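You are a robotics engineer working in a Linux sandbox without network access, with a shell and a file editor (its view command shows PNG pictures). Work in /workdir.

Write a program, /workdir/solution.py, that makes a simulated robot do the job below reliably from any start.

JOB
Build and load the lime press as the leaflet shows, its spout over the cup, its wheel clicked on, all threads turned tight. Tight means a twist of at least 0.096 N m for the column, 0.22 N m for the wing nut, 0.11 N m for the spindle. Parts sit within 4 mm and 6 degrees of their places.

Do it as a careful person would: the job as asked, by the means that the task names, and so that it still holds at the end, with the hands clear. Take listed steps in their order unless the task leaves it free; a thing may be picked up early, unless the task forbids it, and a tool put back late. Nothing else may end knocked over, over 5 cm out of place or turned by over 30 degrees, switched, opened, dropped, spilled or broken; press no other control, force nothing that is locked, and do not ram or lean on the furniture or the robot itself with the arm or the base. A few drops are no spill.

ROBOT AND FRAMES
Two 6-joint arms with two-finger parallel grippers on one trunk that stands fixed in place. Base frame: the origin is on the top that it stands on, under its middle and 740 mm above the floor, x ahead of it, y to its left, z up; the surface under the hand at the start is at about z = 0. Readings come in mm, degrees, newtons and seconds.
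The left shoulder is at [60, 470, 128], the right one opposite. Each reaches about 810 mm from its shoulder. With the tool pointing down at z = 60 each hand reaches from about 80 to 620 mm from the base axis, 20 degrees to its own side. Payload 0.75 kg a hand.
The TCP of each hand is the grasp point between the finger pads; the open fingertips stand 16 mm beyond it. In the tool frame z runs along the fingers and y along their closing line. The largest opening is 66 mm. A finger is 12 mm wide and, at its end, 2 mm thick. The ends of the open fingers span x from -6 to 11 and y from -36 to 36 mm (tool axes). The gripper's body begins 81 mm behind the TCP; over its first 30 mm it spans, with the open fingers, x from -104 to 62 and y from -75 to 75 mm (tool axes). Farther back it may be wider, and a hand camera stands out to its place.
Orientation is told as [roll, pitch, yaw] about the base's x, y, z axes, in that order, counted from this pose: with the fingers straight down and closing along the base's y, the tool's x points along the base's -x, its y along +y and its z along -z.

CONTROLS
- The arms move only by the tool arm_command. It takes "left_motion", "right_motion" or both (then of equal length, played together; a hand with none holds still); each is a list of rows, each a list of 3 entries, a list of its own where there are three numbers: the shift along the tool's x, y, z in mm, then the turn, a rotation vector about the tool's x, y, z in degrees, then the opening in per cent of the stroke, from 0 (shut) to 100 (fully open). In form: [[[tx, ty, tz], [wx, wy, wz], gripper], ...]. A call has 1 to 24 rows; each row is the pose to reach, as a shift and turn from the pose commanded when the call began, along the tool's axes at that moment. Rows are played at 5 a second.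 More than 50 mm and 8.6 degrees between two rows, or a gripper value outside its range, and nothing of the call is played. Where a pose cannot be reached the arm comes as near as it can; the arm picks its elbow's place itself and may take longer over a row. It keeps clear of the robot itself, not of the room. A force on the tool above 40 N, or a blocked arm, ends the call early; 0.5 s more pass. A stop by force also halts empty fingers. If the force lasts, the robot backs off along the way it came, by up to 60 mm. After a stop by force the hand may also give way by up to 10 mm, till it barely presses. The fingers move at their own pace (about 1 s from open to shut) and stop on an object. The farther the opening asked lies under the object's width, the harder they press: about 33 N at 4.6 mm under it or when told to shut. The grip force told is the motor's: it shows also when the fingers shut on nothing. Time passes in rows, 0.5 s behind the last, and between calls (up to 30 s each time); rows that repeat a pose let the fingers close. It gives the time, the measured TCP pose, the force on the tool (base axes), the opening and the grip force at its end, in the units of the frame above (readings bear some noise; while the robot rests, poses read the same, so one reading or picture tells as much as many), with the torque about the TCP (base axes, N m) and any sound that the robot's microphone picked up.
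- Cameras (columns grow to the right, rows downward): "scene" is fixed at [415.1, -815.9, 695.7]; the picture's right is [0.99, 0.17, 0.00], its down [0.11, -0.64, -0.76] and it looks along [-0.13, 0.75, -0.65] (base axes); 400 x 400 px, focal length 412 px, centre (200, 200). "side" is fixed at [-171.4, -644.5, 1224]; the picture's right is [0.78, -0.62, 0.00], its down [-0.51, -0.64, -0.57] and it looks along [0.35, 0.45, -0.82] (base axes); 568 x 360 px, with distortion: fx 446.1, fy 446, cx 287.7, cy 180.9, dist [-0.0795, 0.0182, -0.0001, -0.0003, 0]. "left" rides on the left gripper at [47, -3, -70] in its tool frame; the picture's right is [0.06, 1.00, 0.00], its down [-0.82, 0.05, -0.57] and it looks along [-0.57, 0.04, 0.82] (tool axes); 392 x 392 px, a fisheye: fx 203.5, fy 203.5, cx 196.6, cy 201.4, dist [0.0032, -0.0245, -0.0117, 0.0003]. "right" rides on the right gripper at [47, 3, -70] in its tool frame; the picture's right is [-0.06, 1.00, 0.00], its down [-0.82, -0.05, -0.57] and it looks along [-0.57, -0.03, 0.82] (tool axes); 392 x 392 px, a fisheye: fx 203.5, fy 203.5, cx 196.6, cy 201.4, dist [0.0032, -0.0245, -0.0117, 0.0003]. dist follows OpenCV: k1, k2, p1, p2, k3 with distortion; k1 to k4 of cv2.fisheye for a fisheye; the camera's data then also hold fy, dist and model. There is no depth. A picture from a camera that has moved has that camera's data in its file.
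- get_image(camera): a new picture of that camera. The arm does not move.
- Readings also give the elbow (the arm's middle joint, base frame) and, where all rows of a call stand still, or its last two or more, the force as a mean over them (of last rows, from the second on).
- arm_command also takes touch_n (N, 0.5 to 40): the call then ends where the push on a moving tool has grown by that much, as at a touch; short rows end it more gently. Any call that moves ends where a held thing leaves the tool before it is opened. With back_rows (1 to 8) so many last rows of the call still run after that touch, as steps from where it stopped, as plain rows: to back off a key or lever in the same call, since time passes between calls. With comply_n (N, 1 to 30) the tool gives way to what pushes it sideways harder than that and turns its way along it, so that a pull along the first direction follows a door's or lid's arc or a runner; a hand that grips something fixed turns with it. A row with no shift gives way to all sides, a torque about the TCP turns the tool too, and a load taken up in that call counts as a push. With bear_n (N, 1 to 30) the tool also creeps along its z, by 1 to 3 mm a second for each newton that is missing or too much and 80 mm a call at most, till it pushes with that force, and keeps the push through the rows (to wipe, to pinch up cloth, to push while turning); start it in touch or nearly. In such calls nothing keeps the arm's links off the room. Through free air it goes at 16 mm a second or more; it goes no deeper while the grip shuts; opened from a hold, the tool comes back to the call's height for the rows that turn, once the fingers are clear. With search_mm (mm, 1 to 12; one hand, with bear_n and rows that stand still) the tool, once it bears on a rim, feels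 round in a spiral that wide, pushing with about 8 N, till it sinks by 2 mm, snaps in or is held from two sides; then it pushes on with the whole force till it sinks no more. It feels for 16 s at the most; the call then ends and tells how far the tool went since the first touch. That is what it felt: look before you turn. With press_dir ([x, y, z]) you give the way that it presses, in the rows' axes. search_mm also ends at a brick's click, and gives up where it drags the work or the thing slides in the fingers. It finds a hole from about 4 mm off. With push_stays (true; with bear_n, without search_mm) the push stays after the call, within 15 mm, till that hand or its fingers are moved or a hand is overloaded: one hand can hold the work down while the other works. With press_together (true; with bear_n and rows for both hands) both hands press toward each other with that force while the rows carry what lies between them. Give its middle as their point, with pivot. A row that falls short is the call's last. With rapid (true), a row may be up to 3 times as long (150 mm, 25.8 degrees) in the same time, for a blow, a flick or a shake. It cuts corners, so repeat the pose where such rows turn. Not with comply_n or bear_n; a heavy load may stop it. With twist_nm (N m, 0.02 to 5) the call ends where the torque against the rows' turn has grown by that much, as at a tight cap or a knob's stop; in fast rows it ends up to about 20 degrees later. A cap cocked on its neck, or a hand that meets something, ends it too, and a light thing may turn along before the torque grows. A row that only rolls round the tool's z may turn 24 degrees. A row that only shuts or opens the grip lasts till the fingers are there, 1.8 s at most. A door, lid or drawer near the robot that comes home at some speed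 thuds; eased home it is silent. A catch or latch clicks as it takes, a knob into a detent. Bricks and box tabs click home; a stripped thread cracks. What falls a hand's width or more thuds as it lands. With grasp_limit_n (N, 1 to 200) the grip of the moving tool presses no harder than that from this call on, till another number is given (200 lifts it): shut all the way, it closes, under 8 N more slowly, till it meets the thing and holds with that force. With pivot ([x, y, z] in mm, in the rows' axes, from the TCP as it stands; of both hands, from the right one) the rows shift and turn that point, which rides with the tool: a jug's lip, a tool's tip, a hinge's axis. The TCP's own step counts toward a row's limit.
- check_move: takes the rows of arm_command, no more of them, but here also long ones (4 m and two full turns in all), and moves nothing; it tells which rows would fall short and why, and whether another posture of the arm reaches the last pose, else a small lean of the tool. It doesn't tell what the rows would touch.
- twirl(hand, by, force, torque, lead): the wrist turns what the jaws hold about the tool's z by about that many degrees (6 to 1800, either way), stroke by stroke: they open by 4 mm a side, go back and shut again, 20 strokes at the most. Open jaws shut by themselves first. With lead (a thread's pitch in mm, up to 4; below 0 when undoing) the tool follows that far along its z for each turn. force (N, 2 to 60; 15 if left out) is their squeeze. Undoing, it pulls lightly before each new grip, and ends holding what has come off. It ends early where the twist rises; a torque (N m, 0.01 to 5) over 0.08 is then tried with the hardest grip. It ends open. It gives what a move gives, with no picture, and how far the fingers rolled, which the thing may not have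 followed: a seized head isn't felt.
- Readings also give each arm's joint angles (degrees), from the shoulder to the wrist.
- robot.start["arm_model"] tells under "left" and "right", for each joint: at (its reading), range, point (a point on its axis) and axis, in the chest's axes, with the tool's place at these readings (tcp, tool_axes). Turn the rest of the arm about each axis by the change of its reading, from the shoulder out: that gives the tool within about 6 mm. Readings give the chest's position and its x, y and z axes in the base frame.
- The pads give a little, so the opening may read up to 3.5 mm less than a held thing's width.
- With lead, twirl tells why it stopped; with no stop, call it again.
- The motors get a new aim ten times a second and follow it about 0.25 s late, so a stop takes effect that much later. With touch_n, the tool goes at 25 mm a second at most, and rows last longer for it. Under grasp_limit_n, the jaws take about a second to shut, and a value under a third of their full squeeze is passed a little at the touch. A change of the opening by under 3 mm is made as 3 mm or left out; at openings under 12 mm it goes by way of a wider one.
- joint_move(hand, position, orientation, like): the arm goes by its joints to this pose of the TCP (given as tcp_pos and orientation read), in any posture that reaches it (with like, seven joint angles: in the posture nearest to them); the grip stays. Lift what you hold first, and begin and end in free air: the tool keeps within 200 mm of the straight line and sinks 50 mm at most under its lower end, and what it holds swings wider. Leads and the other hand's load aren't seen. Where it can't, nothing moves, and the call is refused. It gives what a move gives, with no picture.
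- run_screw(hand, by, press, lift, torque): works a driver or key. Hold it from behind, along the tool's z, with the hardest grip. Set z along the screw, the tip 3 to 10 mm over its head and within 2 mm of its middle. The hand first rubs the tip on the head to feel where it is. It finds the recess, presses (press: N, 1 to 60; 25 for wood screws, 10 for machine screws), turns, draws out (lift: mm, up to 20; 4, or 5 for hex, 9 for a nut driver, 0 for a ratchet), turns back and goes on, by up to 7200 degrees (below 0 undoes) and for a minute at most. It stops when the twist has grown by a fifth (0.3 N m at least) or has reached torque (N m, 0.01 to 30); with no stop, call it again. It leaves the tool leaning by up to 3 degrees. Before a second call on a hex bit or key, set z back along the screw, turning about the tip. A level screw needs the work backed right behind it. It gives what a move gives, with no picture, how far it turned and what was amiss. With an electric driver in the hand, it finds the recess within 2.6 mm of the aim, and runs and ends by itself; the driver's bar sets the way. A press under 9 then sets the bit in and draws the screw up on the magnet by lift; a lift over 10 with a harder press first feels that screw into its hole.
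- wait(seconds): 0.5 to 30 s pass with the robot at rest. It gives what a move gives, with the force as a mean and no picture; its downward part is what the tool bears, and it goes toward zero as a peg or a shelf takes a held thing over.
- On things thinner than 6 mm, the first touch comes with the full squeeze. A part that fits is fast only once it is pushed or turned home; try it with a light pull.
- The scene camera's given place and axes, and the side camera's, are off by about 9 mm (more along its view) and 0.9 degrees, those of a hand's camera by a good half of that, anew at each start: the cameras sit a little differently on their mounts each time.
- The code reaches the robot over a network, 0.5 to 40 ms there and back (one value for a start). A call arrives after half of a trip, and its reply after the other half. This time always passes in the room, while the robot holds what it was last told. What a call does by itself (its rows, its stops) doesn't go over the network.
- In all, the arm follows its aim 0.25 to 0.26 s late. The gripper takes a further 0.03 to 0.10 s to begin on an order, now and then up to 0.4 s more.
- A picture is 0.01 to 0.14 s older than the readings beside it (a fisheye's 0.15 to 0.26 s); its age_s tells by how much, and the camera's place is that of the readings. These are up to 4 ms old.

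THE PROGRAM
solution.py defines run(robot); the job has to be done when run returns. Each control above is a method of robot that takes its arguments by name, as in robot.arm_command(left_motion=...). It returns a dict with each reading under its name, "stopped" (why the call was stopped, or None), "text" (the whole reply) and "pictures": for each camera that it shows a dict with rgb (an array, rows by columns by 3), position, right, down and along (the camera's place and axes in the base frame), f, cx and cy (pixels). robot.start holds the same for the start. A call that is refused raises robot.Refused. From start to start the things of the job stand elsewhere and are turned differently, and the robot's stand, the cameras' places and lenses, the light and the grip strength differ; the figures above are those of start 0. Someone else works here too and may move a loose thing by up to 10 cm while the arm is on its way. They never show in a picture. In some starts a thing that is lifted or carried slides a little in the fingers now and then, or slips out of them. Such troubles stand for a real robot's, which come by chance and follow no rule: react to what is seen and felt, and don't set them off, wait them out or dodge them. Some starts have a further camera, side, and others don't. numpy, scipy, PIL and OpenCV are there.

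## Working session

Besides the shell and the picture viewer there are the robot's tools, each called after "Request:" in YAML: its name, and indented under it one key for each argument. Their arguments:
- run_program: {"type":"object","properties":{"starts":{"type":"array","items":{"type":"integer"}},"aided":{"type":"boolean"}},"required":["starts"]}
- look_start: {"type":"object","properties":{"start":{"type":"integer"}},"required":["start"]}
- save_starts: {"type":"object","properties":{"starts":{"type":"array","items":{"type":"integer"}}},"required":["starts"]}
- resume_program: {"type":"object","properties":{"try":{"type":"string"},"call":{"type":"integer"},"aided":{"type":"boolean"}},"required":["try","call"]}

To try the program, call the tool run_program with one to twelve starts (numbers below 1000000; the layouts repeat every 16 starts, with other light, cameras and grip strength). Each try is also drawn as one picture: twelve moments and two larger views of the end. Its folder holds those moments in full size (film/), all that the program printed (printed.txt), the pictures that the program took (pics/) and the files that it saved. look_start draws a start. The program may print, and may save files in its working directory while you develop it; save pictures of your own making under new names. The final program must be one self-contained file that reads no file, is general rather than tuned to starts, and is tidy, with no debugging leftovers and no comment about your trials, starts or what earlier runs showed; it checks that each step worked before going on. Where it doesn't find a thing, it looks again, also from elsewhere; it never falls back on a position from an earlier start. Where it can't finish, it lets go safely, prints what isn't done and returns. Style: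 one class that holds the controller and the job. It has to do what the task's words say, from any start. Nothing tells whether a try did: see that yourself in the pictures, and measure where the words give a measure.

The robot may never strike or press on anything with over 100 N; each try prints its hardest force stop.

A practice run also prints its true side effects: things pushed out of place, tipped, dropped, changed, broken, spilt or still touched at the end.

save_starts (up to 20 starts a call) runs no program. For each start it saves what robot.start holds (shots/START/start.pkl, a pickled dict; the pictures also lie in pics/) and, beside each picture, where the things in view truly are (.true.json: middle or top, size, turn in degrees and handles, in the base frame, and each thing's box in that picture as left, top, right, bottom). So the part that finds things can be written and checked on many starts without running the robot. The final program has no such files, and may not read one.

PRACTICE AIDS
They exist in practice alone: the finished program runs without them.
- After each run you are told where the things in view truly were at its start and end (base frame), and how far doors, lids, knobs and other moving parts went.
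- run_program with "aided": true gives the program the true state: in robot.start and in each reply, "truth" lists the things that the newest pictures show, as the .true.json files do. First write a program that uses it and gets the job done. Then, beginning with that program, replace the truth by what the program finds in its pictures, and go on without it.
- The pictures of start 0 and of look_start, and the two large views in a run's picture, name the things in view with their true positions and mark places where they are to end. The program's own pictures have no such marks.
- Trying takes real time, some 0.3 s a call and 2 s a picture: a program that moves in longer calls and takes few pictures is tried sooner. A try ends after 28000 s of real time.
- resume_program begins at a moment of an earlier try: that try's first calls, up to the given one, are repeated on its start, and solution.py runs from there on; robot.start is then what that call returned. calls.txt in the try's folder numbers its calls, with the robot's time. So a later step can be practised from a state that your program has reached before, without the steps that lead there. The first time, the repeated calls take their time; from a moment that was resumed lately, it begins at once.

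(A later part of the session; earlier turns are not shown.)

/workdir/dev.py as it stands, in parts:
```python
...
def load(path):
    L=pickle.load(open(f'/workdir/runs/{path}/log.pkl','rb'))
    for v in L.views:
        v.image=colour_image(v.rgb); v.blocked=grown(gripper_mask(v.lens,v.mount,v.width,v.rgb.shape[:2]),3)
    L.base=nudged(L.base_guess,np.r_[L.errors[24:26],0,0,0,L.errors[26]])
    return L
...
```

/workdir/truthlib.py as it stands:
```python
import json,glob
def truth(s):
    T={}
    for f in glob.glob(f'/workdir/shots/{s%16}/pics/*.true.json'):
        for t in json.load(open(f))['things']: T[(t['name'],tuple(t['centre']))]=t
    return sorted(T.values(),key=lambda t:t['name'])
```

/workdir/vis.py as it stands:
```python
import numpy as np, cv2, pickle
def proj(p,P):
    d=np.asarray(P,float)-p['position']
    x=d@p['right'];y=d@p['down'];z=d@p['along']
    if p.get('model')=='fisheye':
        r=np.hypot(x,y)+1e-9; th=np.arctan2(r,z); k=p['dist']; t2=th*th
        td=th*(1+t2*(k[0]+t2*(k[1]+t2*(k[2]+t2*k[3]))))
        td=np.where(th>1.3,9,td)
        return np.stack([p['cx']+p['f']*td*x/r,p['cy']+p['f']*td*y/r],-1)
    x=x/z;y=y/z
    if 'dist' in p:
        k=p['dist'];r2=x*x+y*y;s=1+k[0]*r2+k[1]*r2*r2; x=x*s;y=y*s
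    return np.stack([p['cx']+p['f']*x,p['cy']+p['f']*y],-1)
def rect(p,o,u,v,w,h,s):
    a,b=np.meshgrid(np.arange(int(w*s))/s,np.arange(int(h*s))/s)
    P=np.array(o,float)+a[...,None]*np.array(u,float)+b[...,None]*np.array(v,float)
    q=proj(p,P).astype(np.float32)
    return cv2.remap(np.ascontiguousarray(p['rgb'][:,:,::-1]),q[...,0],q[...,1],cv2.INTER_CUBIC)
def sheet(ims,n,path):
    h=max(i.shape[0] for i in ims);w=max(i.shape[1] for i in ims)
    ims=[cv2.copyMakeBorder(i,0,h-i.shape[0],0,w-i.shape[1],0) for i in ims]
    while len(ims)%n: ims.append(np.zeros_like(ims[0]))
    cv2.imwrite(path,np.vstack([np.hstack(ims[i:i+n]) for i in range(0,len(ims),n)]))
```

```bash
cd /workdir && cat src/p_hand.py src/q_set.py
```

```text
    # ------------------------------------------------------------ taking and carrying

    def room_at(self, arm, goal, obstacles, carried):
        """The room round the hand at a pose, or less than none where the arm cannot take that pose."""
        if reach_to_spare(arm.shoulder, goal) < 2:
            return -1.0
        return self.clearance(arm, joints_for(arm.shoulder, goal), obstacles, carried)

    def look_at(self, arm, part, earlier=(), farther=0):
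        """Takes a close view of a part, from a direction unlike those of the earlier views."""
        target = place(part.frame, part.shape.middle)
        marks = place(part.frame, surface_points(part.shape.solids)[::3])
        azimuth, now = heading(target - arm.shoulder), self.joints(arm)
        obstacles, others, fingers = self.obstacles(), self.obstacles([part]), self.carried_points(arm)
        options = []
        for roll, lean, distance in itertools.product(range(-90, 91, 15), (-15, 0, 15, 30, 45), (0, 35, 80, 150)):
            goal = self.viewpoint(target, azimuth + roll, lean, 135 + part.shape.height / 2 + farther + distance)
            eye = place(goal, arm.mount[:3, 3])
            alike = sum(max(0.0, 50 - angle(eye - target, view.camera[:3, 3] - target)) for view in earlier)
            effort = 0.1 * np.abs(joints_for(arm.shoulder, goal) - now).max()
            options.append((0.3 * distance + 0.3 * abs(lean - 15) + 0.05 * abs(roll) + alike + effort, eye, goal))
        ranked = []
        for cost, eye, goal in sorted(options, key=lambda option: option[0]):
            if len(ranked) > 2 and cost > ranked[2][0]:
                break
            if self.room_at(arm, goal, obstacles, fingers) > 18:
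                ranked.append((cost + 100 * (1 - clear_sight(marks, eye, others).mean()), goal))
                ranked.sort(key=lambda option: option[0])
        for _, goal in ranked[:3]:
            with contextlib.suppress(Trouble):
                self.travel(arm, goal)
                return self.look(arm)
        raise Trouble(f"the {arm.name} hand gets no view of the {part.kind}")

    def close_views(self, part, arm=None, farther=0):
        """Two views of the place where a part is thought to be; none if the hand cannot get there."""
        arm, views = arm or self.nearest_arm(part.frame[:3, 3]), []
        with contextlib.suppress(Trouble):
            for _ in range(2):
                views.append(self.look_at(arm, part, views, farther))
        return views

    def locate(self, part, arm=None):
        """Measures a loose part in two close views; where it is not there, looks for it nearby, then all over."""
        places, tried = [] if part.frame is None else [part.frame], []
        if part.lost and places:
            places = self.spot(part, self.close_views(part, farther=110))[:2]
        for shift in (0, -10, 10, None):
            part.misses = []
            while places and len(part.misses) < 4:
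                part.frame = places.pop(0)
                views = self.close_views(part, arm)
                if views and self.measure(part, views):
                    part.misses, part.lost = [], False
                    return views
                part.misses.append(place(part.frame, part.shape.middle))
                arm = None
                for part.frame in self.spot(part, views)[:2]:
                    if self.measure(part, views):
                        places.insert(0, part.frame)
                        break
            tried += part.misses
            part.frame, part.misses = None, []
            if shift is not None:
                places = self.spot(part, self.look_round(shift))
                places.sort(key=lambda frame: sum(norm(place(frame, part.shape.middle) - miss) < 15 for miss in tried) > 1)
        raise Trouble(f"the {part.kind} is not to be found")

    def nearest_arm(self, point):
        return min(self.arms.values(), key=lambda arm: norm(arm.shoulder - point))

    def measure(self, part, views):
        """Takes the pose of a part from close views, if they show it near where it is thought to be."""
        result = rest_near(part.shape, part.frame, views, self.floors()[0], self.obstacles([part]))
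        colour = colour_match(part.shape, result.frame, views)
        DEBUG and print("  measure", part.kind, place(result.frame, part.shape.middle), result.frame[:3, 2].round(2).tolist(), "support %.2f colour %.2f" % (result.support, colour))
        twins = [other.frame for other in self.parts if other.kind == part.kind and other is not part and other.frame is not None]
        if result.support < 0.35 or any(norm(place(twin - result.frame, part.shape.middle)) < 9 for twin in twins):
            return False
        part.frame = result.frame
        return True

    def strain(self, arm, tool, opening, obstacles, floors=()):
        """What speaks against a pose of the hand: little room, little reach or a twisted wrist."""
        spare = reach_to_spare(arm.shoulder, tool)
        if spare < 2:
            return np.inf
        q = joints_for(arm.shoulder, tool)
        fingers = distance_to(obstacles, place(tool, finger_points(opening)))
        hand = self.clearance(arm, q, obstacles + list(floors), np.zeros((0, 3))) if fingers > 0.8 else 0
        if hand < 5:
            return np.inf
        return (3 * max(0.0, 6 - fingers) + max(0.0, 20 - hand) + 0.5 * max(0.0, 20 - spare) + 0.04 * abs(q[5])
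                + 0.06 * abs(q[3]))

    def floors(self):
        """The table and the flat tops of the boards, and apart from them all that stands on the boards."""
        flat = [(np.eye(4), [TABLE])] + [(board.frame, board.shape.solids[:1]) for board in self.boards.values()]
        return flat, [(board.frame, board.shape.solids[1:]) for board in self.boards.values()]

    def off_floor(self, tool, grip, floors):
        """The tool pose drawn back just so far that the fingertips clear the floor, or None if that is too far."""
        tips = np.vstack([finger_points(width) for width in (grip.opening, grip.width)])
        for back in (0, 0.8, 1.6, 2.4):
            drawn = tool @ pose(-Z * back)
            if distance_to(floors, place(drawn, tips)) > 0.6:
                return drawn, back
        return None, np.inf

    def plan(self, part, goals, lift):
        """The best hand and grip to take a part from where it lies to one of the goals, or None."""
        floors, fixtures = self.floors()
        obstacles = self.obstacles([part, *self.boards.values()]) + fixtures
        sunk = np.clip(distance_to(floors, place(part.frame, surface_points(part.shape.solids))), -5, 0)
        floors, plans = [(moved(frame, Z * sunk), solids) for frame, solids in floors], []
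        for arm in self.arms.values():
            ends = {}
            for grip in GRIPS[part.kind]:
                tool = part.frame @ grip.tool
                if tool[2, 2] > -0.55 or abs(tool[2, 1]) > 0.42 or reach_to_spare(arm.shoulder, tool) < 2:
                    continue
                tool, back = self.off_floor(tool, grip, floors)
                if tool is None or min(reach_to_spare(arm.shoulder, each) for each in self.way_out(tool, grip)) < 0:
                    continue
                key = (grip.lean, grip.width) if len(goals) > 2 else id(grip)
                if key not in ends:
                    ends[key] = min(self.end_strain(arm, goal @ grip.tool, grip, lift, obstacles) for goal in goals)
                cost = ends[key] + grip.cost + 4 * back + 40 * abs(tool[2, 1]) * (abs(grip.lean) > 45)
                cost += 12 * sum(arm is other and angle(grip.tool[:3, 2], failed.tool[:3, 2]) < 12 for other, failed in part.failures)
                if cost < np.inf:
                    cost += self.strain(arm, tool, grip.opening, obstacles, floors)
                    plans.append(Data(arm=arm, grip=grip, tool=tool, hold=inverse(tool) @ part.frame, cost=cost))
        for plan in sorted((plan for plan in plans if plan.cost < np.inf), key=lambda plan: plan.cost)[:30]:
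            if all(self.allowed(plan.arm, tool) for tool in (plan.tool, *self.way_out(plan.tool, plan.grip))):
                return plan
        return None

    def way_out(self, tool, grip):
        """The poses in front of a grip and above it."""
        return tool @ pose(-Z * (22 + PAD[2] - place(inverse(grip.tool), grip.point)[2])), moved(tool, Z * 14)

    def end_strain(self, arm, tool, grip, lift, obstacles):
        if min(reach_to_spare(arm.shoulder, each) for each in (moved(tool, Z * lift), tool @ pose(-Z * 20))) < 1:
            return np.inf
        return self.strain(arm, moved(tool, Z * 2), grip.width + 4, obstacles)

    def settle(self, arm, goal, tolerance=0.8, pace=4.0):
        """Brings the tool to a pose and corrects what the joints' friction leaves over."""
        for _ in range(4):
            self.slide(arm, goal, pace)
            error = difference(self.tool(arm), goal)
            if norm(error[:2]) < tolerance and abs(error[2]) < 1.8 * tolerance:
                break

    def pick(self, part, goals, lift):
        """Takes up a part in such a way that it can be set down at one of the goals; lays it anew if need be."""
        for _ in range(3):
            views = self.locate(part)
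            plan = self.plan(part, goals, lift)
            if plan:
                return self.grasp(part, plan, views)
            self.lay_anew(part, views)
        raise Trouble(f"no hand can take the {part.kind} to its place")

    def grasp(self, part, plan, views):
        """Closes in on a part, takes a last look, grips it and lifts it clear."""
        arm, grip, planned = plan.arm, plan.grip, part.frame
        DEBUG and print("  plan", part.kind, plan.arm.name, "lean", plan.grip.lean, "w", plan.grip.width, "cost %.0f" % plan.cost)
        if arm is not views[0].arm:
            views = self.locate(part, arm)
            shift = place(part.frame - planned, part.shape.middle)
            if norm(shift) > 15 or angle(part.frame[:3, 2], planned[:3, 2]) > 8:
                raise Trouble(f"the {part.kind} has been moved")
            if not part.shape.period or norm(difference(part.frame, planned)[3:]) > 10:
                part.frame = moved(planned, shift)
        self.travel(arm, self.way_out(part.frame @ inverse(plan.hold), grip)[0])
        views, hiding = views + [self.look(arm)], self.obstacles([part])
        result = fit_part(part.shape, part.frame, views, (2, 2, 2, 1, 1, 2), (4, 2.5, 2), hiding=hiding)
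        last = fit_part(part.shape, result.frame, views[-1:], (1, 1, 1, 0.5, 0.5, 1), (2.5, 2), hiding=hiding)
        DEBUG and print("  last look %.2f %.2f" % (result.support, last.support), difference(result.frame, part.frame), difference(last.frame, result.frame))
        if last.support < (0.15 if part.shape.rests else 0.25):
            part.failures.append((arm, grip))
            raise Trouble(f"the {part.kind} is not where it was seen")
        part.frame = last.frame
        goal = part.frame @ inverse(plan.hold)
        arm.opening = grip.opening
        self.slide(arm, goal @ pose(-Z * (norm(self.tool(arm)[:3, 3] - goal[:3, 3]) - 16)), 8)
        self.slide(arm, goal @ pose(-Z * 5), 8)
        self.settle(arm, goal, 1.0)
        before = self.tool(arm)
        self.grip(arm, 0, grasp_limit_n=grip.squeeze)
        DEBUG and print("  grasp", difference(before, goal), "w", self.width(arm), "f", self.reply[arm.name + "_grip_force"], self.reply[arm.name + "_ft_force"])
        if not -4 < self.width(arm) - grip.width < 3:
            self.let_go(arm, grip.opening)
            part.failures.append((arm, grip))
            raise Trouble(f"the {part.kind} is not in the fingers")
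        found = inverse(before) @ part.frame
        arm.load, arm.grip, part.seat, part.source = part, grip, None, part.frame
        arm.hold = swung(plan.hold, place(plan.hold, grip.point), Y * difference(found, plan.hold)[4])
        arm.hold = moved(arm.hold, place(found - arm.hold, grip.point) * [1, 0, 1])
        tool, points, obstacles = self.tool(arm), self.carried_points(arm), self.obstacles([part])
        rise = next((rise for rise in range(14, 80, 6) if distance_to(obstacles, place(tool, points) + Z * rise) > 4), 14)
        self.slide(arm, moved(tool, Z * rise), 10)
        return arm

    def let_go(self, arm, opening, back=25):
        """Opens the fingers and draws them back."""
        if arm.load:
            arm.load.frame = self.tool(arm) @ arm.hold
        arm.load = arm.hold = None
        self.grip(arm, opening, grasp_limit_n=200)
        self.slide(arm, self.tool(arm) @ pose(-Z * back), 12)

    def put_down(self, arm, frame):
        """Sets the load down where it can rest."""
        self.travel(arm, self.hold_at(arm, frame, 24), pace=36)
        self.slide(arm, self.hold_at(arm, frame, 6), 6)
        self.settle(arm, self.hold_at(arm, frame, 0.5), 1.2)
        self.let_go(arm, min(arm.grip.opening, arm.grip.width + 10))
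        self.grip(arm, OPEN)

    def open_places(self, part, arm):
        """Points on the table or a board with room all round, those handiest for the arm first."""
        (floors, fixtures), places = self.floors(), []
        obstacles = self.obstacles([part, *self.boards.values()]) + fixtures
        reach = max(norm(corner - part.shape.middle) for body in part.shape.solids for corner in body.corners)
        for azimuth, radius in itertools.product(range(-15, 70, 5), range(250, 440, 20)):
            point = self.facing(arm, azimuth, radius, 10)[:3, 3]
            ring = circle(min(reach, 50) + 6, 9, point[:2], 12)
            inside = [distance_to(floors, each[None]) < 0 for each in ring]
            room = distance_to(obstacles, circle(reach, 15, point[:2], 16))
            if len(set(inside)) == 1 and room > 10 and abs(point[1]) < 500 and self.is_free(point + Z * 8, part):
                places.append((room - 0.1 * abs(radius - 340), point * [1, 1, inside[0]]))
        return [point for _, point in sorted(places, key=lambda entry: -entry[0])]

    def lay_anew(self, part, views):
        """Moves a part that no hand can take to its seat to a handier place, its top towards the arm."""
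        arm = views[0].arm
        for point in self.open_places(part, arm)[:12:4]:
            for swing in (0, 45, -45, 90, -90):
                goal = laid(part.shape, part.frame, point, heading(arm.shoulder - point) + swing)
                plan = self.plan(part, [goal], 24)
                if plan:
                    return self.put_down(self.grasp(part, plan, views), goal)
        raise Trouble(f"no hand can take the {part.kind}")

    def check_hold(self, arm, view):
        """Sees how the load lies in the fingers."""
        part, tool = arm.load, self.tool(arm)
        axes = np.kron(np.eye(2), tool[:3, :3])
        lever = np.eye(6)
        lever[:3, 3:] = np.cross(np.eye(3), arm.hold[:3, :3] @ (part.shape.middle - arm.grip.point)).T * np.pi / 180
        doubt = axes @ lever @ np.diag([1.5, 0.5, 2, 0.7, 2, 0.7]) ** 2 @ lever.T @ axes.T
        doubt[5, 5] += 2.5 ** 2 * (part.shape.period == 360)
        result = fit_part(part.shape, tool @ arm.hold, [view], doubt, (8, 5, 3, 2))
        DEBUG and print("  hold %.2f" % result.support, result.count, difference(inverse(tool) @ result.frame, arm.hold))
        if result.support > 0.4:
            arm.hold = inverse(tool) @ result.frame
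        return result.support

    # ------------------------------------------------------------ setting parts in their places

    def in_view(self, without):
        """The parts as they may hide others from a camera, those in the hands included."""
        for arm in self.arms.values():
            if arm.load:
                arm.load.frame = self.tool(arm) @ arm.hold
        return [(part.frame, part.shape.solids) for part in self.parts if part.frame is not None and part is not without]

    def sight_base(self, view):
        """Takes up where the base stands now; the hands may have nudged it."""
        self.doubt[24:, 24:] += np.diag([0.8, 0.8, 0.3]) ** 2
        before = self.base()
        seen = self.learn_from_base(view, (8, 5, 3, 2.5), self.in_view(None))
        view.arm.local = view.local
        DEBUG and (not seen or norm(difference(self.base(), before)) > 0.7) and print("  base", seen, difference(self.base(), before)[[0, 1, 5]])
        return seen

    def sight_part(self, part, views, doubt=1.5):
        """Takes up where a part that is in the press stands now."""
        result = fit_part(part.shape, part.frame, views, (doubt, doubt, 0.3, 0.1, 0.1, 1), (5, 3, 2), hiding=self.in_view(part))
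        DEBUG and print("  sight", part.kind, "%.2f" % result.support, result.count, difference(result.frame, part.frame)[[0, 1, 2, 5]])
        if result.support > 0.35 and result.count > 15:
            part.frame, part.seat = result.frame, inverse(self.base()) @ result.frame
        return result.support

    def sight_site(self, arm, site):
        """Takes a look at a site from where the hand is."""
        view = self.look(arm)
        seen = self.sight_base(view)
        if arm.load:
            self.check_hold(arm, view)
        return (site.on and self.sight_part(site.on, [view]) > 0.35) or seen

    def goal(self, site):
        return (site.on.frame if site.on else self.base()) @ site.at

    def turns_of(self, part):
        period = 15 if part.kind == "nut" else part.shape.period or 15
        return [pose(rotation=turn(Z * yaw)) for yaw in range(0, 360, period)]

    def height(self, arm, goal):
        """How far the load is above a goal."""
        return place(self.tool(arm) @ arm.hold, arm.grip.point * [1, 1, 0])[2] - goal[2, 3]

    def hold_at(self, arm, goal, height, shift=np.zeros(3)):
        return moved(goal, shift + Z * height) @ inverse(arm.hold)

    def hover(self, arm, site):
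        """Brings the load over its site and takes a look at both; gives its goal, turned as the hand likes it."""
        part, lift = arm.load, site.entry + 12
        for attempt in range(3):
            obstacles, before = self.obstacles([part]), arm.hold
            spin = min(self.turns_of(part), key=lambda spin: self.end_strain(
                arm, self.hold_at(arm, self.goal(site) @ spin, site.release), arm.grip, lift - site.release, obstacles))
            self.travel(arm, self.hold_at(arm, self.goal(site) @ spin, lift), pace=36)
            if not self.sight_site(arm, site) and attempt == 0:
                self.find_base_again(arm)
            elif norm(difference(arm.hold, before)[3:]) < 6:
                break
        return self.goal(site) @ spin

    def press_to(self, arm, goal, height, shift=np.zeros(3)):
        """Lowers the load towards a height; gives the height that it gets to."""
        start = self.height(arm, goal)
        heights = list(np.linspace(start, height, int(abs(start - height) / 3) + 2)[1:]) + [height]
        self.run_joints(arm, [joints_for(arm.shoulder, self.hold_at(arm, goal, h, shift)) for h in heights], contact=True)
        return self.height(arm, goal)

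    def poke(self, arm, goal, site, shift):
        """Lowers the load onto its seat from just above; gives the height at which it comes to rest."""
        self.slide(arm, self.hold_at(arm, goal, site.entry + 7, shift), 5)
        self.settle(arm, self.hold_at(arm, goal, site.entry + 3, shift), max(0.6, site.step / 2.5))
        error = (self.tool(arm) @ arm.hold)[:3, 3] - goal[:3, 3]
        reached = self.press_to(arm, goal, max(site.entry - 6, -2.5), shift)
        if site.entry - 3 < reached < site.entry + 2 and (self.reply[arm.name + "_ft_force"][2] < 6 or site.push > 9):
            reached = self.press_to(arm, goal, max(site.entry - site.push, -site.push / 2), shift)
        DEBUG and print("  poke", shift[:2], "at", error, "reached %.1f of entry %.1f" % (reached, site.entry), self.reply[arm.name + "_ft_force"])
        return reached

    def feed(self, arm, goal, site):
        """Pokes the load at its seat, in widening rings, until it sinks past the entry; gives the shift that fits."""
        entry = site.entry
        if site.sink < 3:
            entry = self.poke(arm, goal, site, unit(self.tool(arm)[:3, 1] * [1, 1, 0]) * 6)
        rings = [ring * site.step * turn(Z * (at + 30 * ring)) @ X for ring in (1, 2) for at in range(0, 360, 60 // ring)]
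        for shift in [np.zeros(3)] + rings[:6 if not arm.load.retried else 18]:
            if self.poke(arm, goal, site, shift) < entry - site.sink:
                return shift
        self.slide(arm, self.hold_at(arm, goal, site.entry + 12), 5)
        raise Trouble(f"the {arm.load.kind} does not go into its place")

    def fetch(self, part, site):
        """The arm that holds the part, ready for its site; takes it up if none does."""
        for arm in self.arms.values():
            if arm.load is part:
                return arm
        goal = moved(self.goal(site), Z * site.release)
        return self.pick(part, [goal @ spin for spin in self.turns_of(part)], site.entry + 12 - site.release)

    def set_in(self, part, site, gap=9):
        """Fetches a part, lowers it onto its seat and lets go of it; gives the arm."""
        arm = self.fetch(part, site)
        goal = self.hover(arm, site)
        if site.release >= site.entry:
            self.settle(arm, self.hold_at(arm, goal, site.entry + 3))
            self.settle(arm, self.hold_at(arm, goal, site.release))
        else:
            shift = self.feed(arm, goal, site)
            if self.height(arm, goal) > site.release + 1 and site.sink >= 3:
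                self.press_to(arm, goal, site.release - 2, shift)
        DEBUG and print("  down to %.1f" % self.height(arm, goal), self.reply[arm.name + "_ft_force"])
        self.let_go(arm, min(arm.grip.opening, arm.grip.width + gap))
        self.seat(part, goal)
        return arm

    def seat(self, part, frame):
        part.frame, part.seat = frame, inverse(self.base()) @ frame

    def two_views(self, arm, part):
        views = [self.look(arm)]
        self.sight_base(views[0])
        views.append(self.look_at(arm, part, views))
        self.sight_base(views[1])
        return [self.aligned(view) for view in views]

    def inspect(self, part, views, slack=3.8):
        """Checks that a part rests on its seat; it counts as loose again if it is seen to lie otherwise."""
        form, hiding = part.shape, self.in_view(part)
        seated = refit(form, [part.frame], views, (slack + 1, slack + 1, 1), 0.4, hiding)
        if form.period == 360:
            seated = aim_spout(form, seated.frame, views, hiding)
        loose = refit(form, [part.frame], views, (7.5, 7.5, 12), 4, hiding)
        found = loose if 0.85 * loose.support > seated.support else seated
        error = difference(found.frame, part.frame)
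        DEBUG and print("  inspect", part.kind, "%.2f %.2f" % (seated.support, loose.support), error, (inverse(self.base()) @ found.frame)[:3, 3])
        askew = norm(error[3:5]) > 5 or (form.period == 360 and abs(error[5]) > 4)
        if found.support < 0.25 or norm(error[:2]) > slack or abs(error[2]) > 3.5 or askew:
            part.frame, part.seat, part.fallen = found.frame, None, True
            raise Trouble(f"the {part.kind} does not sit in its place")
        self.seat(part, nudged(part.frame, error * [1, 1, 0, 0, 0, 1]))

    def stack(self, part, site):
        """Sets a part in its place and sees that it sits there."""
        if part.seat is None:
            self.grip(self.set_in(part, site, 4.5 if part.kind == "lime" else 9), OPEN)
        arm = self.busy or self.nearest_arm(part.frame[:3, 3])
        self.inspect(part, self.two_views(arm, part), 6.5 if part.kind == "lime" else 3.8)
```

```bash
cd /workdir && cat src/r_turn.py src/s_job.py src/x_dbg.py src/z_run.py ex_full.py t21.py off.py
```

```text
    # ------------------------------------------------------------ turning threads

    def over(self, arm, point, depth, roll):
        """The most upright tool pose that has a point between the pads, with the wrist at this roll."""
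        azimuth = heading(point - arm.shoulder)
        for lean in np.arange(0, 40, 0.5):
            axes = tool_axes(azimuth, lean)
            tool = pose(point - axes[:, 2] * (PAD[2] - depth), axes)
            if norm(tool[:3, 3] - HAND_LENGTH * tool[:3, 2] - arm.shoulder) < 599:
                break
        return tool @ pose(rotation=turn(Z * roll))

    def twist(self, arm):
        """The torque that the wrist exerts clockwise."""
        return -float(self.read_pose(arm.name)[:3, 2] @ self.reply[arm.name + "_moment"])

    def wrist(self, arm):
        return self.read_joints(arm)[5]

    def roll(self, arm, by, pace=23.0, **options):
        """Rolls the wrist; gives how far it has gone."""
        start = self.wrist(arm)
        steps = np.linspace(0, by, int(abs(by) / pace) + 2)[1:]
        self.send(arm, [pose(rotation=turn(Z * step)) for step in steps], **options)
        return self.wrist(arm) - start

    def round_thread(self, arm, part, site, roll, rise=0.0):
        """The tool pose with the fingers round a threaded part, or that far above."""
        thread, point = THREADS[part.kind], self.goal(site)[:3, 3]
        return self.over(arm, np.r_[point[:2], part.frame[2, 3] + thread.height + rise], thread.depth, roll)

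    def wrist_friction(self, arm):
        """The torque that it takes to roll the empty hand."""
        self.roll(arm, -20)
        readings = []
        for _ in range(4):
            self.roll(arm, 5)
            readings.append(self.twist(arm))
        return float(np.clip(np.median(readings), 0.02, 0.2))

    def fasten(self, part, site):
        """Sets a threaded part on its thread and turns it down until it is tight."""
        thread = THREADS[part.kind]
        if part.seat is None:
            self.set_in(part, site)
            self.seat(part, moved(part.frame, Z * site.release))
        point = place(part.frame, Z * thread.height)
        arm, start = self.nearest_arm(point), -90.0
        if part.kind == "nut":
            start = wrap(heading(point - arm.shoulder) - heading(part.frame[:3, 0]) + 50, 180) - 50
        clear = part.shape.height - thread.height + thread.depth + 10
        self.travel(arm, self.round_thread(arm, part, site, start, clear), pace=36)
        self.grip(arm, thread.opening, grasp_limit_n=thread.squeeze)
        friction = self.wrist_friction(arm)
        self.sight_site(arm, site)
        self.slide(arm, self.round_thread(arm, part, site, start, clear / 2), 8)
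        self.settle(arm, self.round_thread(arm, part, site, start))
        DEBUG and print("  wind", part.kind, arm.name, "lean %.1f" % angle(self.tool(arm)[:3, 2], -Z), "start %.0f friction %.2f" % (start, friction))
        try:
            self.wind(arm, part, site, friction)
        finally:
            self.grip(arm, thread.opening, grasp_limit_n=200)
            self.slide(arm, self.round_thread(arm, part, site, self.wrist(arm), clear), 12)
            self.grip(arm, OPEN)

    def wind(self, arm, part, site, friction):
        """Turns a part down its thread, half a turn a stroke, and tightens it at the end."""
        thread, total = THREADS[part.kind], 0.0
        for stroke in range(thread.strokes):
            before = self.tool(arm)
            self.grip(arm, 0, grasp_limit_n=thread.squeeze)
            width, pulled = self.width(arm), difference(self.tool(arm), before)
            if width < thread.width - 4.5:
                part.seat, part.fallen = None, True
                raise Trouble(f"the {part.kind} is not on its thread")
            gone = self.roll(arm, min(180.0, 160 - self.wrist(arm)), twist_nm=thread.notice)
            total += gone
            self.seat(part, moved(part.frame, -Z * min(thread.pitch * gone / 360, part.frame[2, 3] - self.goal(site)[2, 3])))
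            DEBUG and print("  stroke %d w %.1f pull" % (stroke, width), pulled[:3], "gone %.0f total %.0f M %.2f w %.1f" % (gone, total, self.twist(arm), self.width(arm)), difference(self.tool(arm), before)[:3], near_truth(self, part))
            overdue = thread.pitch * total / 360 > 1.15 * site.release
            if (self.reply["stopped"] or overdue) and self.tighten(arm, part, site, friction):
                return self.seat(part, moved(part.frame, Z * (self.goal(site) - part.frame)[2, 3]))
            start = -90.0 if part.kind != "nut" else wrap(self.wrist(arm) + 70, 180) - 70
            self.regrip(arm, part, site, start, look=stroke % 2)
        raise Trouble(f"the {part.kind} does not get tight")

    def regrip(self, arm, part, site, roll, look=False):
        """Opens the fingers, rolls them back and centres them anew round the part."""
        self.grip(arm, THREADS[part.kind].opening)
        self.roll(arm, roll - self.wrist(arm))
        if look:
            self.sight_site(arm, site)
        goal = self.round_thread(arm, part, site, roll)
        error = difference(self.tool(arm), goal)
        if norm(error[:2]) > 1.0 or abs(error[2]) > 2.0:
            self.settle(arm, goal)

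    def tighten(self, arm, part, site, friction):
        """Turns on in small steps with the full squeeze; tells whether the thread holds the wanted torque.

        The fingers slip on a round part before its thread can come to harm; a nut is turned by its wings.
        """
        winged, tight = part.kind == "nut", THREADS[part.kind].tight
        if not winged or self.wrist(arm) > 45:
            self.regrip(arm, part, site, self.wrist(arm) - 180 if winged else -25.0)
        self.grip(arm, 0, grasp_limit_n=200)
        torques = []
        while self.wrist(arm) < 160 and len(torques) < (28 if winged else 10):
            self.roll(arm, 4 if winged else 5)
            torques.append(self.twist(arm) - friction)
            held = torques[-1] > tight if winged else len(torques) > 4 and np.median(torques[-4:]) > tight
            if held or (len(torques) > 5 and max(torques[-5:]) < 0.07):
                break
        DEBUG and print("  tighten", np.array(torques).round(2).tolist(), "w", self.width(arm), near_truth(self, part))
        return bool(torques) and held

    # ------------------------------------------------------------ the wheel

    def click_on(self, wheel, site):
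        """Sets the wheel on the spindle's peg and presses on it with the fingertips until it clicks."""
        if wheel.seat is None:
            self.clicked = False
            self.grip(self.set_in(wheel, site), OPEN)
        top = place(self.goal(site), Z * (wheel.shape.height + site.release))
        arm = self.nearest_arm(top)
        if not self.clicked:
            self.travel(arm, self.over(arm, top + Z * 22, 0, 0), pace=36)
            self.sight_site(arm, site)
            top[:2] = self.goal(site)[:2, 3]
            self.grip(arm, 0, grasp_limit_n=200)
            self.settle(arm, self.over(arm, top + Z * 3, 0, 0), 1.2)
            for force in (8, 14, 20, 25, 30, 30):
                self.send(arm, [np.eye(4)] * 6, bear_n=force, press_dir=(-self.tool(arm)[2, :3]).tolist())
                off = place(self.tool(arm), Z * PAD[2]) - top
                DEBUG and print("  press", force, off, self.reply[arm.name + "_ft_force"], self.clicked, near_truth(self, wheel))
                if self.clicked or norm(off[:2]) > 12 or off[2] < -10:
                    break
            self.slide(arm, moved(self.tool(arm), Z * 12), 6)
            self.slide(arm, self.over(arm, top + Z * 30, 0, 0), 10)
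            self.grip(arm, OPEN)
        if not self.clicked:
            self.inspect(wheel, self.two_views(self.busy, wheel))
            raise Trouble("the wheel has not clicked on")

    # ------------------------------------------------------------ the job

    def steps(self):
        """The leaflet's steps in their order, each as what is done, with which part and at which site."""
        parts = {kind: [part for part in self.parts if part.kind == kind] for kind in SHAPES}
        (cup,), (pan,), (disc,), (basket,), (plunger,), (bar,), (spindle,), (wheel,) = (parts[kind] for kind in (
            "cup", "pan", "disc", "basket", "plunger", "crossbar", "spindle", "wheel"))
        sides = (STUD_SPAN, -STUD_SPAN)
        return [
            (self.stack, cup, site(None, [RING_AT, 0, PLATE_TOP], 7.3)),
            (self.stack, pan, site(None, [PRESS_AT, 0, 52], 8, 1.6, yaw=180)),
            (self.stack, disc, site(pan, [0, 0, 11.2], 8, 1.3)),
            (self.stack, basket, site(disc, [0, 0, 0], 8)),
            *((self.stack, lime, site(basket, [0, 0, floor], 62 - floor, release=62 - floor))
              for lime, floor in zip(parts["lime"], (8, 20))),
            (self.stack, plunger, site(basket, [0, 0, 32], 30)),
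            *((self.fasten, column, site(None, [PRESS_AT, side, PLATE_TOP], 16, release=5))
              for column, side in zip(parts["column"], sides)),
            (self.stack, bar, site(None, [PRESS_AT, 0, 156.5], 28.5, 1.0, yaw=90)),
            *((self.stack, washer, site(bar, [side, 0, 12], 16.5, 1.3, release=3.5)) for washer, side in zip(parts["washer"], sides)),
            *((self.fasten, nut, site(bar, [side, 0, 14.5], 14, 1.5, release=7.5)) for nut, side in zip(parts["nut"], sides)),
            (self.fasten, spindle, site(bar, [0, 0, -4.5], 22.5, 2.0, release=20, sink=1.1)),
            (self.click_on, wheel, site(bar, [0, 0, 61.5], 12, 1.3, release=2, push=18)),
        ]

    def carry_out(self, action, part, site):
        """Does one step; after trouble it clears the hand and tries again."""
        for attempt in range(6):
            part.retried = attempt > 0
            try:
                return action(part, site)
            except (Trouble, self.robot.Refused) as trouble:
                print(f"{trouble}.")
                with contextlib.suppress(Trouble, self.robot.Refused):
                    self.recover(put_back=attempt % 2)
        raise Trouble(f"the {part.kind} cannot be fitted")

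    def recover(self, put_back):
        """Raises the working hand; an empty one is opened, a load may be put back to be taken anew."""
        arm = self.busy
        if arm is None:
            return
        if not arm.load:
            self.grip(arm, min(OPEN, self.width(arm) + 10), grasp_limit_n=200)
        tool = self.tool(arm)
        ways = [moved(tool, Z * 25), tool @ pose(-Z * 25), moved(tool, Z * 15 + unit(arm.shoulder - tool[:3, 3]) * 15)]
        obstacles, carried = self.obstacles([arm.load]), self.carried_points(arm)
        best = max(ways, key=lambda way: self.room_at(arm, way, obstacles, carried))
        if reach_to_spare(arm.shoulder, best) > 0:
            self.slide(arm, best, 8)
        if not arm.load:
            self.grip(arm, OPEN)
        elif put_back:
            arm.load.failures.append((arm, arm.grip))
            self.put_down(arm, arm.load.source)

    def withdraw(self):
        """Puts down what is still held and takes the hands away from the press."""
        for _ in range(3):
            with contextlib.suppress(Trouble, self.robot.Refused):
                if self.busy and self.busy.load:
                    self.put_down(self.busy, self.busy.load.source)
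                if self.busy:
                    self.park(self.busy)
                return
            with contextlib.suppress(Trouble, self.robot.Refused):
                self.recover(put_back=False)

    def prepare(self):
        """Finds the base and the parts, and calibrates both hands at the base."""
        self.take_stock(self.calibrate())
        for arm in self.arms.values():
            for roll, lean in ((0, 25), (50, 5), (-50, 5)):
                with contextlib.suppress(Trouble):
                    self.view_base(arm, roll, lean, 170, 120)
        self.started = True

    def build(self):
        steps = None
        try:
            self.prepare()
            steps = self.steps()
            while steps:
                self.carry_out(*steps[0])
                steps.pop(0)
            print("The press is built and loaded.")
        except (Trouble, self.robot.Refused) as trouble:
            print(f"Stopped: {trouble}. Not fitted:", ", ".join(step[1].kind for step in steps) if steps else "all parts")
        finally:
            self.withdraw()


import pickle,time,traceback,base64,zlib,sys
np.set_printoptions(precision=1,suppress=True,linewidth=200)
T0=time.time(); LOG=[]; TRUTH={}; STATES={}; RESUME=[]
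class Spy:
    def __init__(s,robot):
        s.r=robot; s.start=robot.start; s.n=0; s.note(robot.start); s.last=robot.start
    def note(s,r):
        if r.get('truth'):
            T=r['truth']; T=T['things'] if isinstance(T,dict) else T
            for n in {t['name'] for t in T}:
                new=[t for t in T if t['name']==n]
                if len(new)>=len(TRUTH.get(n,[])): TRUTH[n]=new
                else: TRUTH[n]=new+sorted(TRUTH[n],key=lambda o:-min(norm(np.subtract(o['centre'],t['centre'])) for t in new))[:len(TRUTH[n])-len(new)]
    def __getattr__(s,k):
        f=getattr(s.r,k)
        if k=='Refused': return f
        def g(**a):
            r=f(**a); s.n+=1; s.note(r); s.last=r
            if r.get('stopped') or 'out of reach' in r.get('text','') or any(w in r.get('text','').lower() for w in('sound','click','snap','thud','crack','heard')): print('  [%d %.0fs]'%(s.n,r.get('time',0)),' / '.join(l.replace('; the commanded pose is now the measured one','') for l in r['text'].split('\n') if l and not l.startswith(('left_','right_','chest','time')) and 'joints allow' not in l)[:200])
            return r
        return g
_look=LimePress.look
def look(c,arm,tag=None):
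    v=_look(c,arm); v.tag=tag or sys._getframe(1).f_code.co_name; v.n=c.robot.n; v.t=c.reply['time']; v.truth=c.robot.last.get('truth'); v.hold=None if arm.hold is None else arm.hold.copy(); v.load=arm.load and arm.load.kind
    v.errors=c.errors.copy(); v.parts=[(p.kind,None if p.frame is None else p.frame.copy()) for p in c.parts]; LOG.append(v); return v
LimePress.look=look
def slim(v):
    d=dict(vars(v)); d['arm']=Data(**{k:x for k,x in vars(v.arm).items() if k not in('load',)})
    for k in ('image','blocked','cues'): d.pop(k,0)
    return Data(**d)
def mark(c,name=''):
    d={k:x for k,x in vars(c).items() if k not in('robot','reply')}
    STATES[c.robot.n]=zlib.compress(pickle.dumps(d)); print('== mark',c.robot.n,'t=%.0f wall=%.0f'%(c.reply['time'],time.time()-T0),name)
def save(c):
    pickle.dump(Data(views=[slim(v) for v in LOG],errors=c.errors,doubt=c.doubt,base_guess=c.base_guess,parts=[(p.kind,p.frame) for p in c.parts]),open('log.pkl','wb'))
    pickle.dump(STATES,open('states.pkl','wb'))
def say(c): print(' / '.join(l for l in c.reply['text'].split('\n') if l and not l.startswith(('left_','right_','chest','time'))))
def tr(name): return [(t['centre'],t['yaw'],t['tilt']) for n in TRUTH if name in n for t in TRUTH[n]]
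def rel(name):
    if 'red press base' not in TRUTH: return []
    b=TRUTH['red press base'][0]; R=turn(Z*(b['yaw']+90)).T
    return [((R@(np.array(t['centre'])-[*b['centre'][:2],0])).round(1).tolist(),t['yaw'],t['tilt']) for n in TRUTH if name in n for t in TRUTH[n]]
def P(c,kind,i=0): return [p for p in c.parts if p.kind==kind][i]
def near_truth(c,part):
    m=place(inverse(c.base())@part.frame,part.shape.middle)
    return min(rel(part.kind),key=lambda x:norm(x[0]-m),default='')
def run(robot):
    if RESUME and robot.start.get('time',1)>0:
        if 'right_tcp_pos' not in robot.start: robot.start=robot.wait(seconds=0.5)
        STATE=min(RESUME,key=lambda r:abs(r[0]-robot.start['time']))[1:]
        c=LimePress.__new__(LimePress); c.robot=Spy(robot); c.robot.n=STATE[0]; c.reply=robot.start; vars(c).update(pickle.loads(zlib.decompress(base64.b64decode(STATE[1]))))
        for p in c.parts: p.shape=SHAPES.get(p.kind,p.shape); [setattr(p,k,getattr(p,k,x)) for k,x in dict(fallen=False,lost=False,retried=False,failures=[]).items()]
        for k,b in c.boards.items(): b.shape=TRAY if k=='tray' else BOARD
        if 'right_tcp_pos' not in c.reply: c.reply=robot.wait(seconds=0.5)
    else: c=LimePress(Spy(robot))
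    try: experiment(c)
    except Exception: traceback.print_exc(file=sys.stdout)
    finally: save(c)


def run(robot):
    LimePress(robot).build()
def experiment(c):
    if not c.parts: c.prepare(); mark(c)
    try:
        for f,p,s in c.steps():
            if not getattr(p,'done',0):
                c.carry_out(f,p,s); p.done=1; print('TRUE',p.kind,near_truth(c,p),tr('base')); mark(c,p.kind)
        out='ALL DONE'
    except Trouble as e: out='FAILED %s'%e
    finally: c.withdraw()
    print(' '*700); print(out)
from off import *
import io,contextlib as cl
LimePress.allowed=lambda *a:True
for s in map(int,sys.argv[1:]):
    L=load(f'008_start{s}' if s<12 else f'024_start{s}'); c=ctl(L); c.started=True; c.busy=None; c.reply={'left_grip_width':66,'right_grip_width':66}
    for a in c.arms.values(): a.load=None
    c.take_stock([c.aligned(v) for v in L.views[:14]]); out=[]
    for f,p,st in c.steps():
        t=time.time(); goal=moved(c.goal(st),Z*st.release)
        if p.frame is None: out.append(p.kind+':none'); continue
        pl=c.plan(p,[goal@x for x in c.turns_of(p)],st.entry+12-st.release)
        if pl is None:
            arm=c.nearest_arm(p.frame[:3,3]); ok=None
            for point in c.open_places(p,arm)[:12:4]:
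                for sw in (0,45,-45,90,-90):
                    g=laid(p.shape,p.frame,point,heading(arm.shoulder-point)+sw); ok=c.plan(p,[g],24)
                    if ok: break
                if ok: break
            if ok: p.frame=g; pl=c.plan(p,[goal@x for x in c.turns_of(p)],st.entry+12-st.release)
            out.append('RELAY(%s %s)'%(ok and (ok.grip.lean,ok.grip.width),point.round()))
        out.append('%s:%s'%(p.kind[:4],pl and '%s%d/%d'%(pl.arm.name[0],pl.grip.lean,pl.cost))+('(%.0fs)'%(time.time()-t) if time.time()-t>4 else ''))
        c.seat(p,c.goal(st))
    print(s,' '.join(out))
from dev import *
for f in sorted(glob.glob('/workdir/src/[m-w]_*.py'))[:1]: exec(compile(''.join(open(g).read() for g in sorted(glob.glob('/workdir/src/[m-w]_*.py'))),'cls','exec'))
KIND={'slice':'lime'}
def kind_of(t): k=t['name'].split()[-1]; return KIND.get(k,k)
def ctl(L,n=14):
    c=LimePress.__new__(LimePress); c.arms={v.arm.name:v.arm for v in L.views}; c.errors=L.errors; c.doubt=L.doubt; c.base_guess=L.base_guess; c.boards={}; c.parts=[]
    for h in HANDS:
        V=[v for v in L.views if v.arm.name==h]; w=white_of(V[:4])
        for v in V: v.cues=cue_images(v.rgb,w)
    return c
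```

```bash
cd /workdir && cat dev.py | head -60; python3 - <<'E'
import json,glob
for s in range(16):
    seen={}
    for f in glob.glob(f'shots/{s}/pics/*.true.json'):
        d=json.load(open(f)); T=d['things'] if isinstance(d,dict) else d
        for t in T:
            if 'nut' in t['name']: seen[tuple(t['centre'])]=t
    print(s,[(t['centre'],t['yaw'],t['tilt'],t.get('size')) for t in seen.values()])
E
```

```text
import pickle,glob,sys,time
for f in sorted(glob.glob('/workdir/src/[a-l]_*.py')): exec(compile(open(f).read(),f,'exec'))
from vis import sheet
np.set_printoptions(precision=2,suppress=True,linewidth=200)
SH={'left':np.array([60.,470,128]),'right':np.array([60.,-470,128])}
def rd(d,h):
    r,p,y=d[h+'_orientation']; return pose(d[h+'_tcp_pos'],turn(Z*y)@turn(Y*p)@turn(X*r)@DOWN)
def lens_of(p): return Data(f=p['f'],centre=np.array([p['cx'],p['cy']]),dist=p['dist'])
def cam_of(p):
    u,_,v=np.linalg.svd(np.array([p['right'],p['down'],p['along']]).T); return pose(p['position'],u@v)
def hand_of(p,d): return min(HANDS,key=lambda h:norm(p['position']-np.array(d[h+'_tcp_pos'])))
def draw(rgb,pts,c=None,half=60,k=4,gamma=.8):
    c=np.round(np.median(pts[0],0) if c is None else c).astype(int); c=np.clip(c,half,392-half)
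    a=(255*(rgb[c[1]-half:c[1]+half,c[0]-half:c[0]+half,::-1]/255.)**gamma).astype(np.uint8); a=cv2.resize(a,None,fx=k,fy=k,interpolation=cv2.INTER_CUBIC)
    for P,col in zip(pts,[(0,255,0),(255,0,255),(255,255,0),(0,0,255)]):
        for u in (P-c+half+.5)*k:
            if np.all(np.isfinite(u)) and np.abs(u).max()<1e4: cv2.circle(a,(int(u[0]*8-4),int(u[1]*8-4)),7,col,-1,cv2.LINE_AA,3)
    return a
from truthlib import truth
def load(path):
    L=pickle.load(open(f'/workdir/runs/{path}/log.pkl','rb'))
    for v in L.views:
        v.image=colour_image(v.rgb); v.blocked=grown(gripper_mask(v.lens,v.mount,v.width,v.rgb.shape[:2]),3)
    L.base=nudged(L.base_guess,np.r_[L.errors[24:26],0,0,0,L.errors[26]])
    return L
def up(v,g=.8): return np.ascontiguousarray((255*(v.rgb[::-1,::-1,::-1]/255.)**g).astype(np.uint8))
0 [([387.0, -327.0, 18.0], 55.0, 90, [39.0, 16.0, 21.0]), ([192.0, -387.0, 18.0], -53.0, 90, [39.0, 16.0, 21.0])]
1 [([515.0, -272.0, 9.0], 1.0, 90, [39.0, 16.0, 21.0]), ([232.0, -394.0, 11.0], 102.0, 73, [39.0, 16.0, 21.0])]
2 [([282.0, -267.0, 20.0], -94.0, 0, [39.0, 16.0, 21.0]), ([203.0, -371.0, 18.0], -89.0, 90, [39.0, 16.0, 21.0])]
3 [([336.0, -215.0, 20.0], -90.0, 0, [39.0, 16.0, 21.0]), ([276.0, -215.0, 20.0], -90.0, 0, [39.0, 16.0, 21.0])]
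4 [([424.0, -58.0, 9.0], 23.0, 85, [39.0, 16.0, 21.0]), ([200.0, -265.0, 8.0], -157.0, 90, [39.0, 16.0, 21.0])]
5 [([440.0, -308.0, 18.0], -87.0, 91, [39.0, 16.0, 21.0]), ([276.0, -215.0, 20.0], -90.0, 0, [39.0, 16.0, 21.0])]
6 [([448.0, -353.0, 18.0], 77.0, 90, [39.0, 16.0, 21.0]), ([276.0, -215.0, 20.0], -90.0, 0, [39.0, 16.0, 21.0])]
7 [([333.0, -345.0, 20.0], -86.0, 0, [39.0, 16.0, 21.0]), ([272.0, -453.0, 18.0], 3.0, 90, [39.0, 16.0, 21.0])]
8 [([346.0, -225.0, 20.0], -94.0, 0, [39.0, 16.0, 21.0]), ([286.0, -221.0, 20.0], -94.0, 0, [39.0, 16.0, 21.0])]
9 [([283.0, -285.0, 20.0], -90.0, 0, [39.0, 16.0, 21.0]), ([168.0, -410.0, 10.0], 86.0, 0, [39.0, 16.0, 21.0])]
10 [([336.0, -315.0, 20.0], -90.0, 0, [39.0, 16.0, 21.0]), ([214.0, -450.0, 8.0], 88.0, 90, [39.0, 16.0, 21.0])]
11 [([393.0, -368.0, 18.0], -5.0, 90, [39.0, 16.0, 21.0]), ([230.0, -301.0, 8.0], -20.0, 96, [39.0, 16.0, 21.0])]
12 [([325.0, -418.0, 8.0], -62.0, 95, [39.0, 16.0, 21.0]), ([173.0, -399.0, 8.0], -157.0, 96, [39.0, 16.0, 21.0])]
13 [([336.0, -215.0, 20.0], -90.0, 0, [39.0, 16.0, 21.0]), ([198.0, -313.0, 8.0], 52.0, 90, [39.0, 16.0, 21.0])]
14 [([335.0, -325.0, 20.0], -86.0, 0, [39.0, 16.0, 21.0]), ([275.0, -329.0, 20.0], -86.0, 0, [39.0, 16.0, 21.0])]
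15 [([456.0, -370.0, 9.0], 154.0, 85, [39.0, 16.0, 21.0]), ([276.0, -221.0, 20.0], -91.0, 0, [39.0, 16.0, 21.0])]
```

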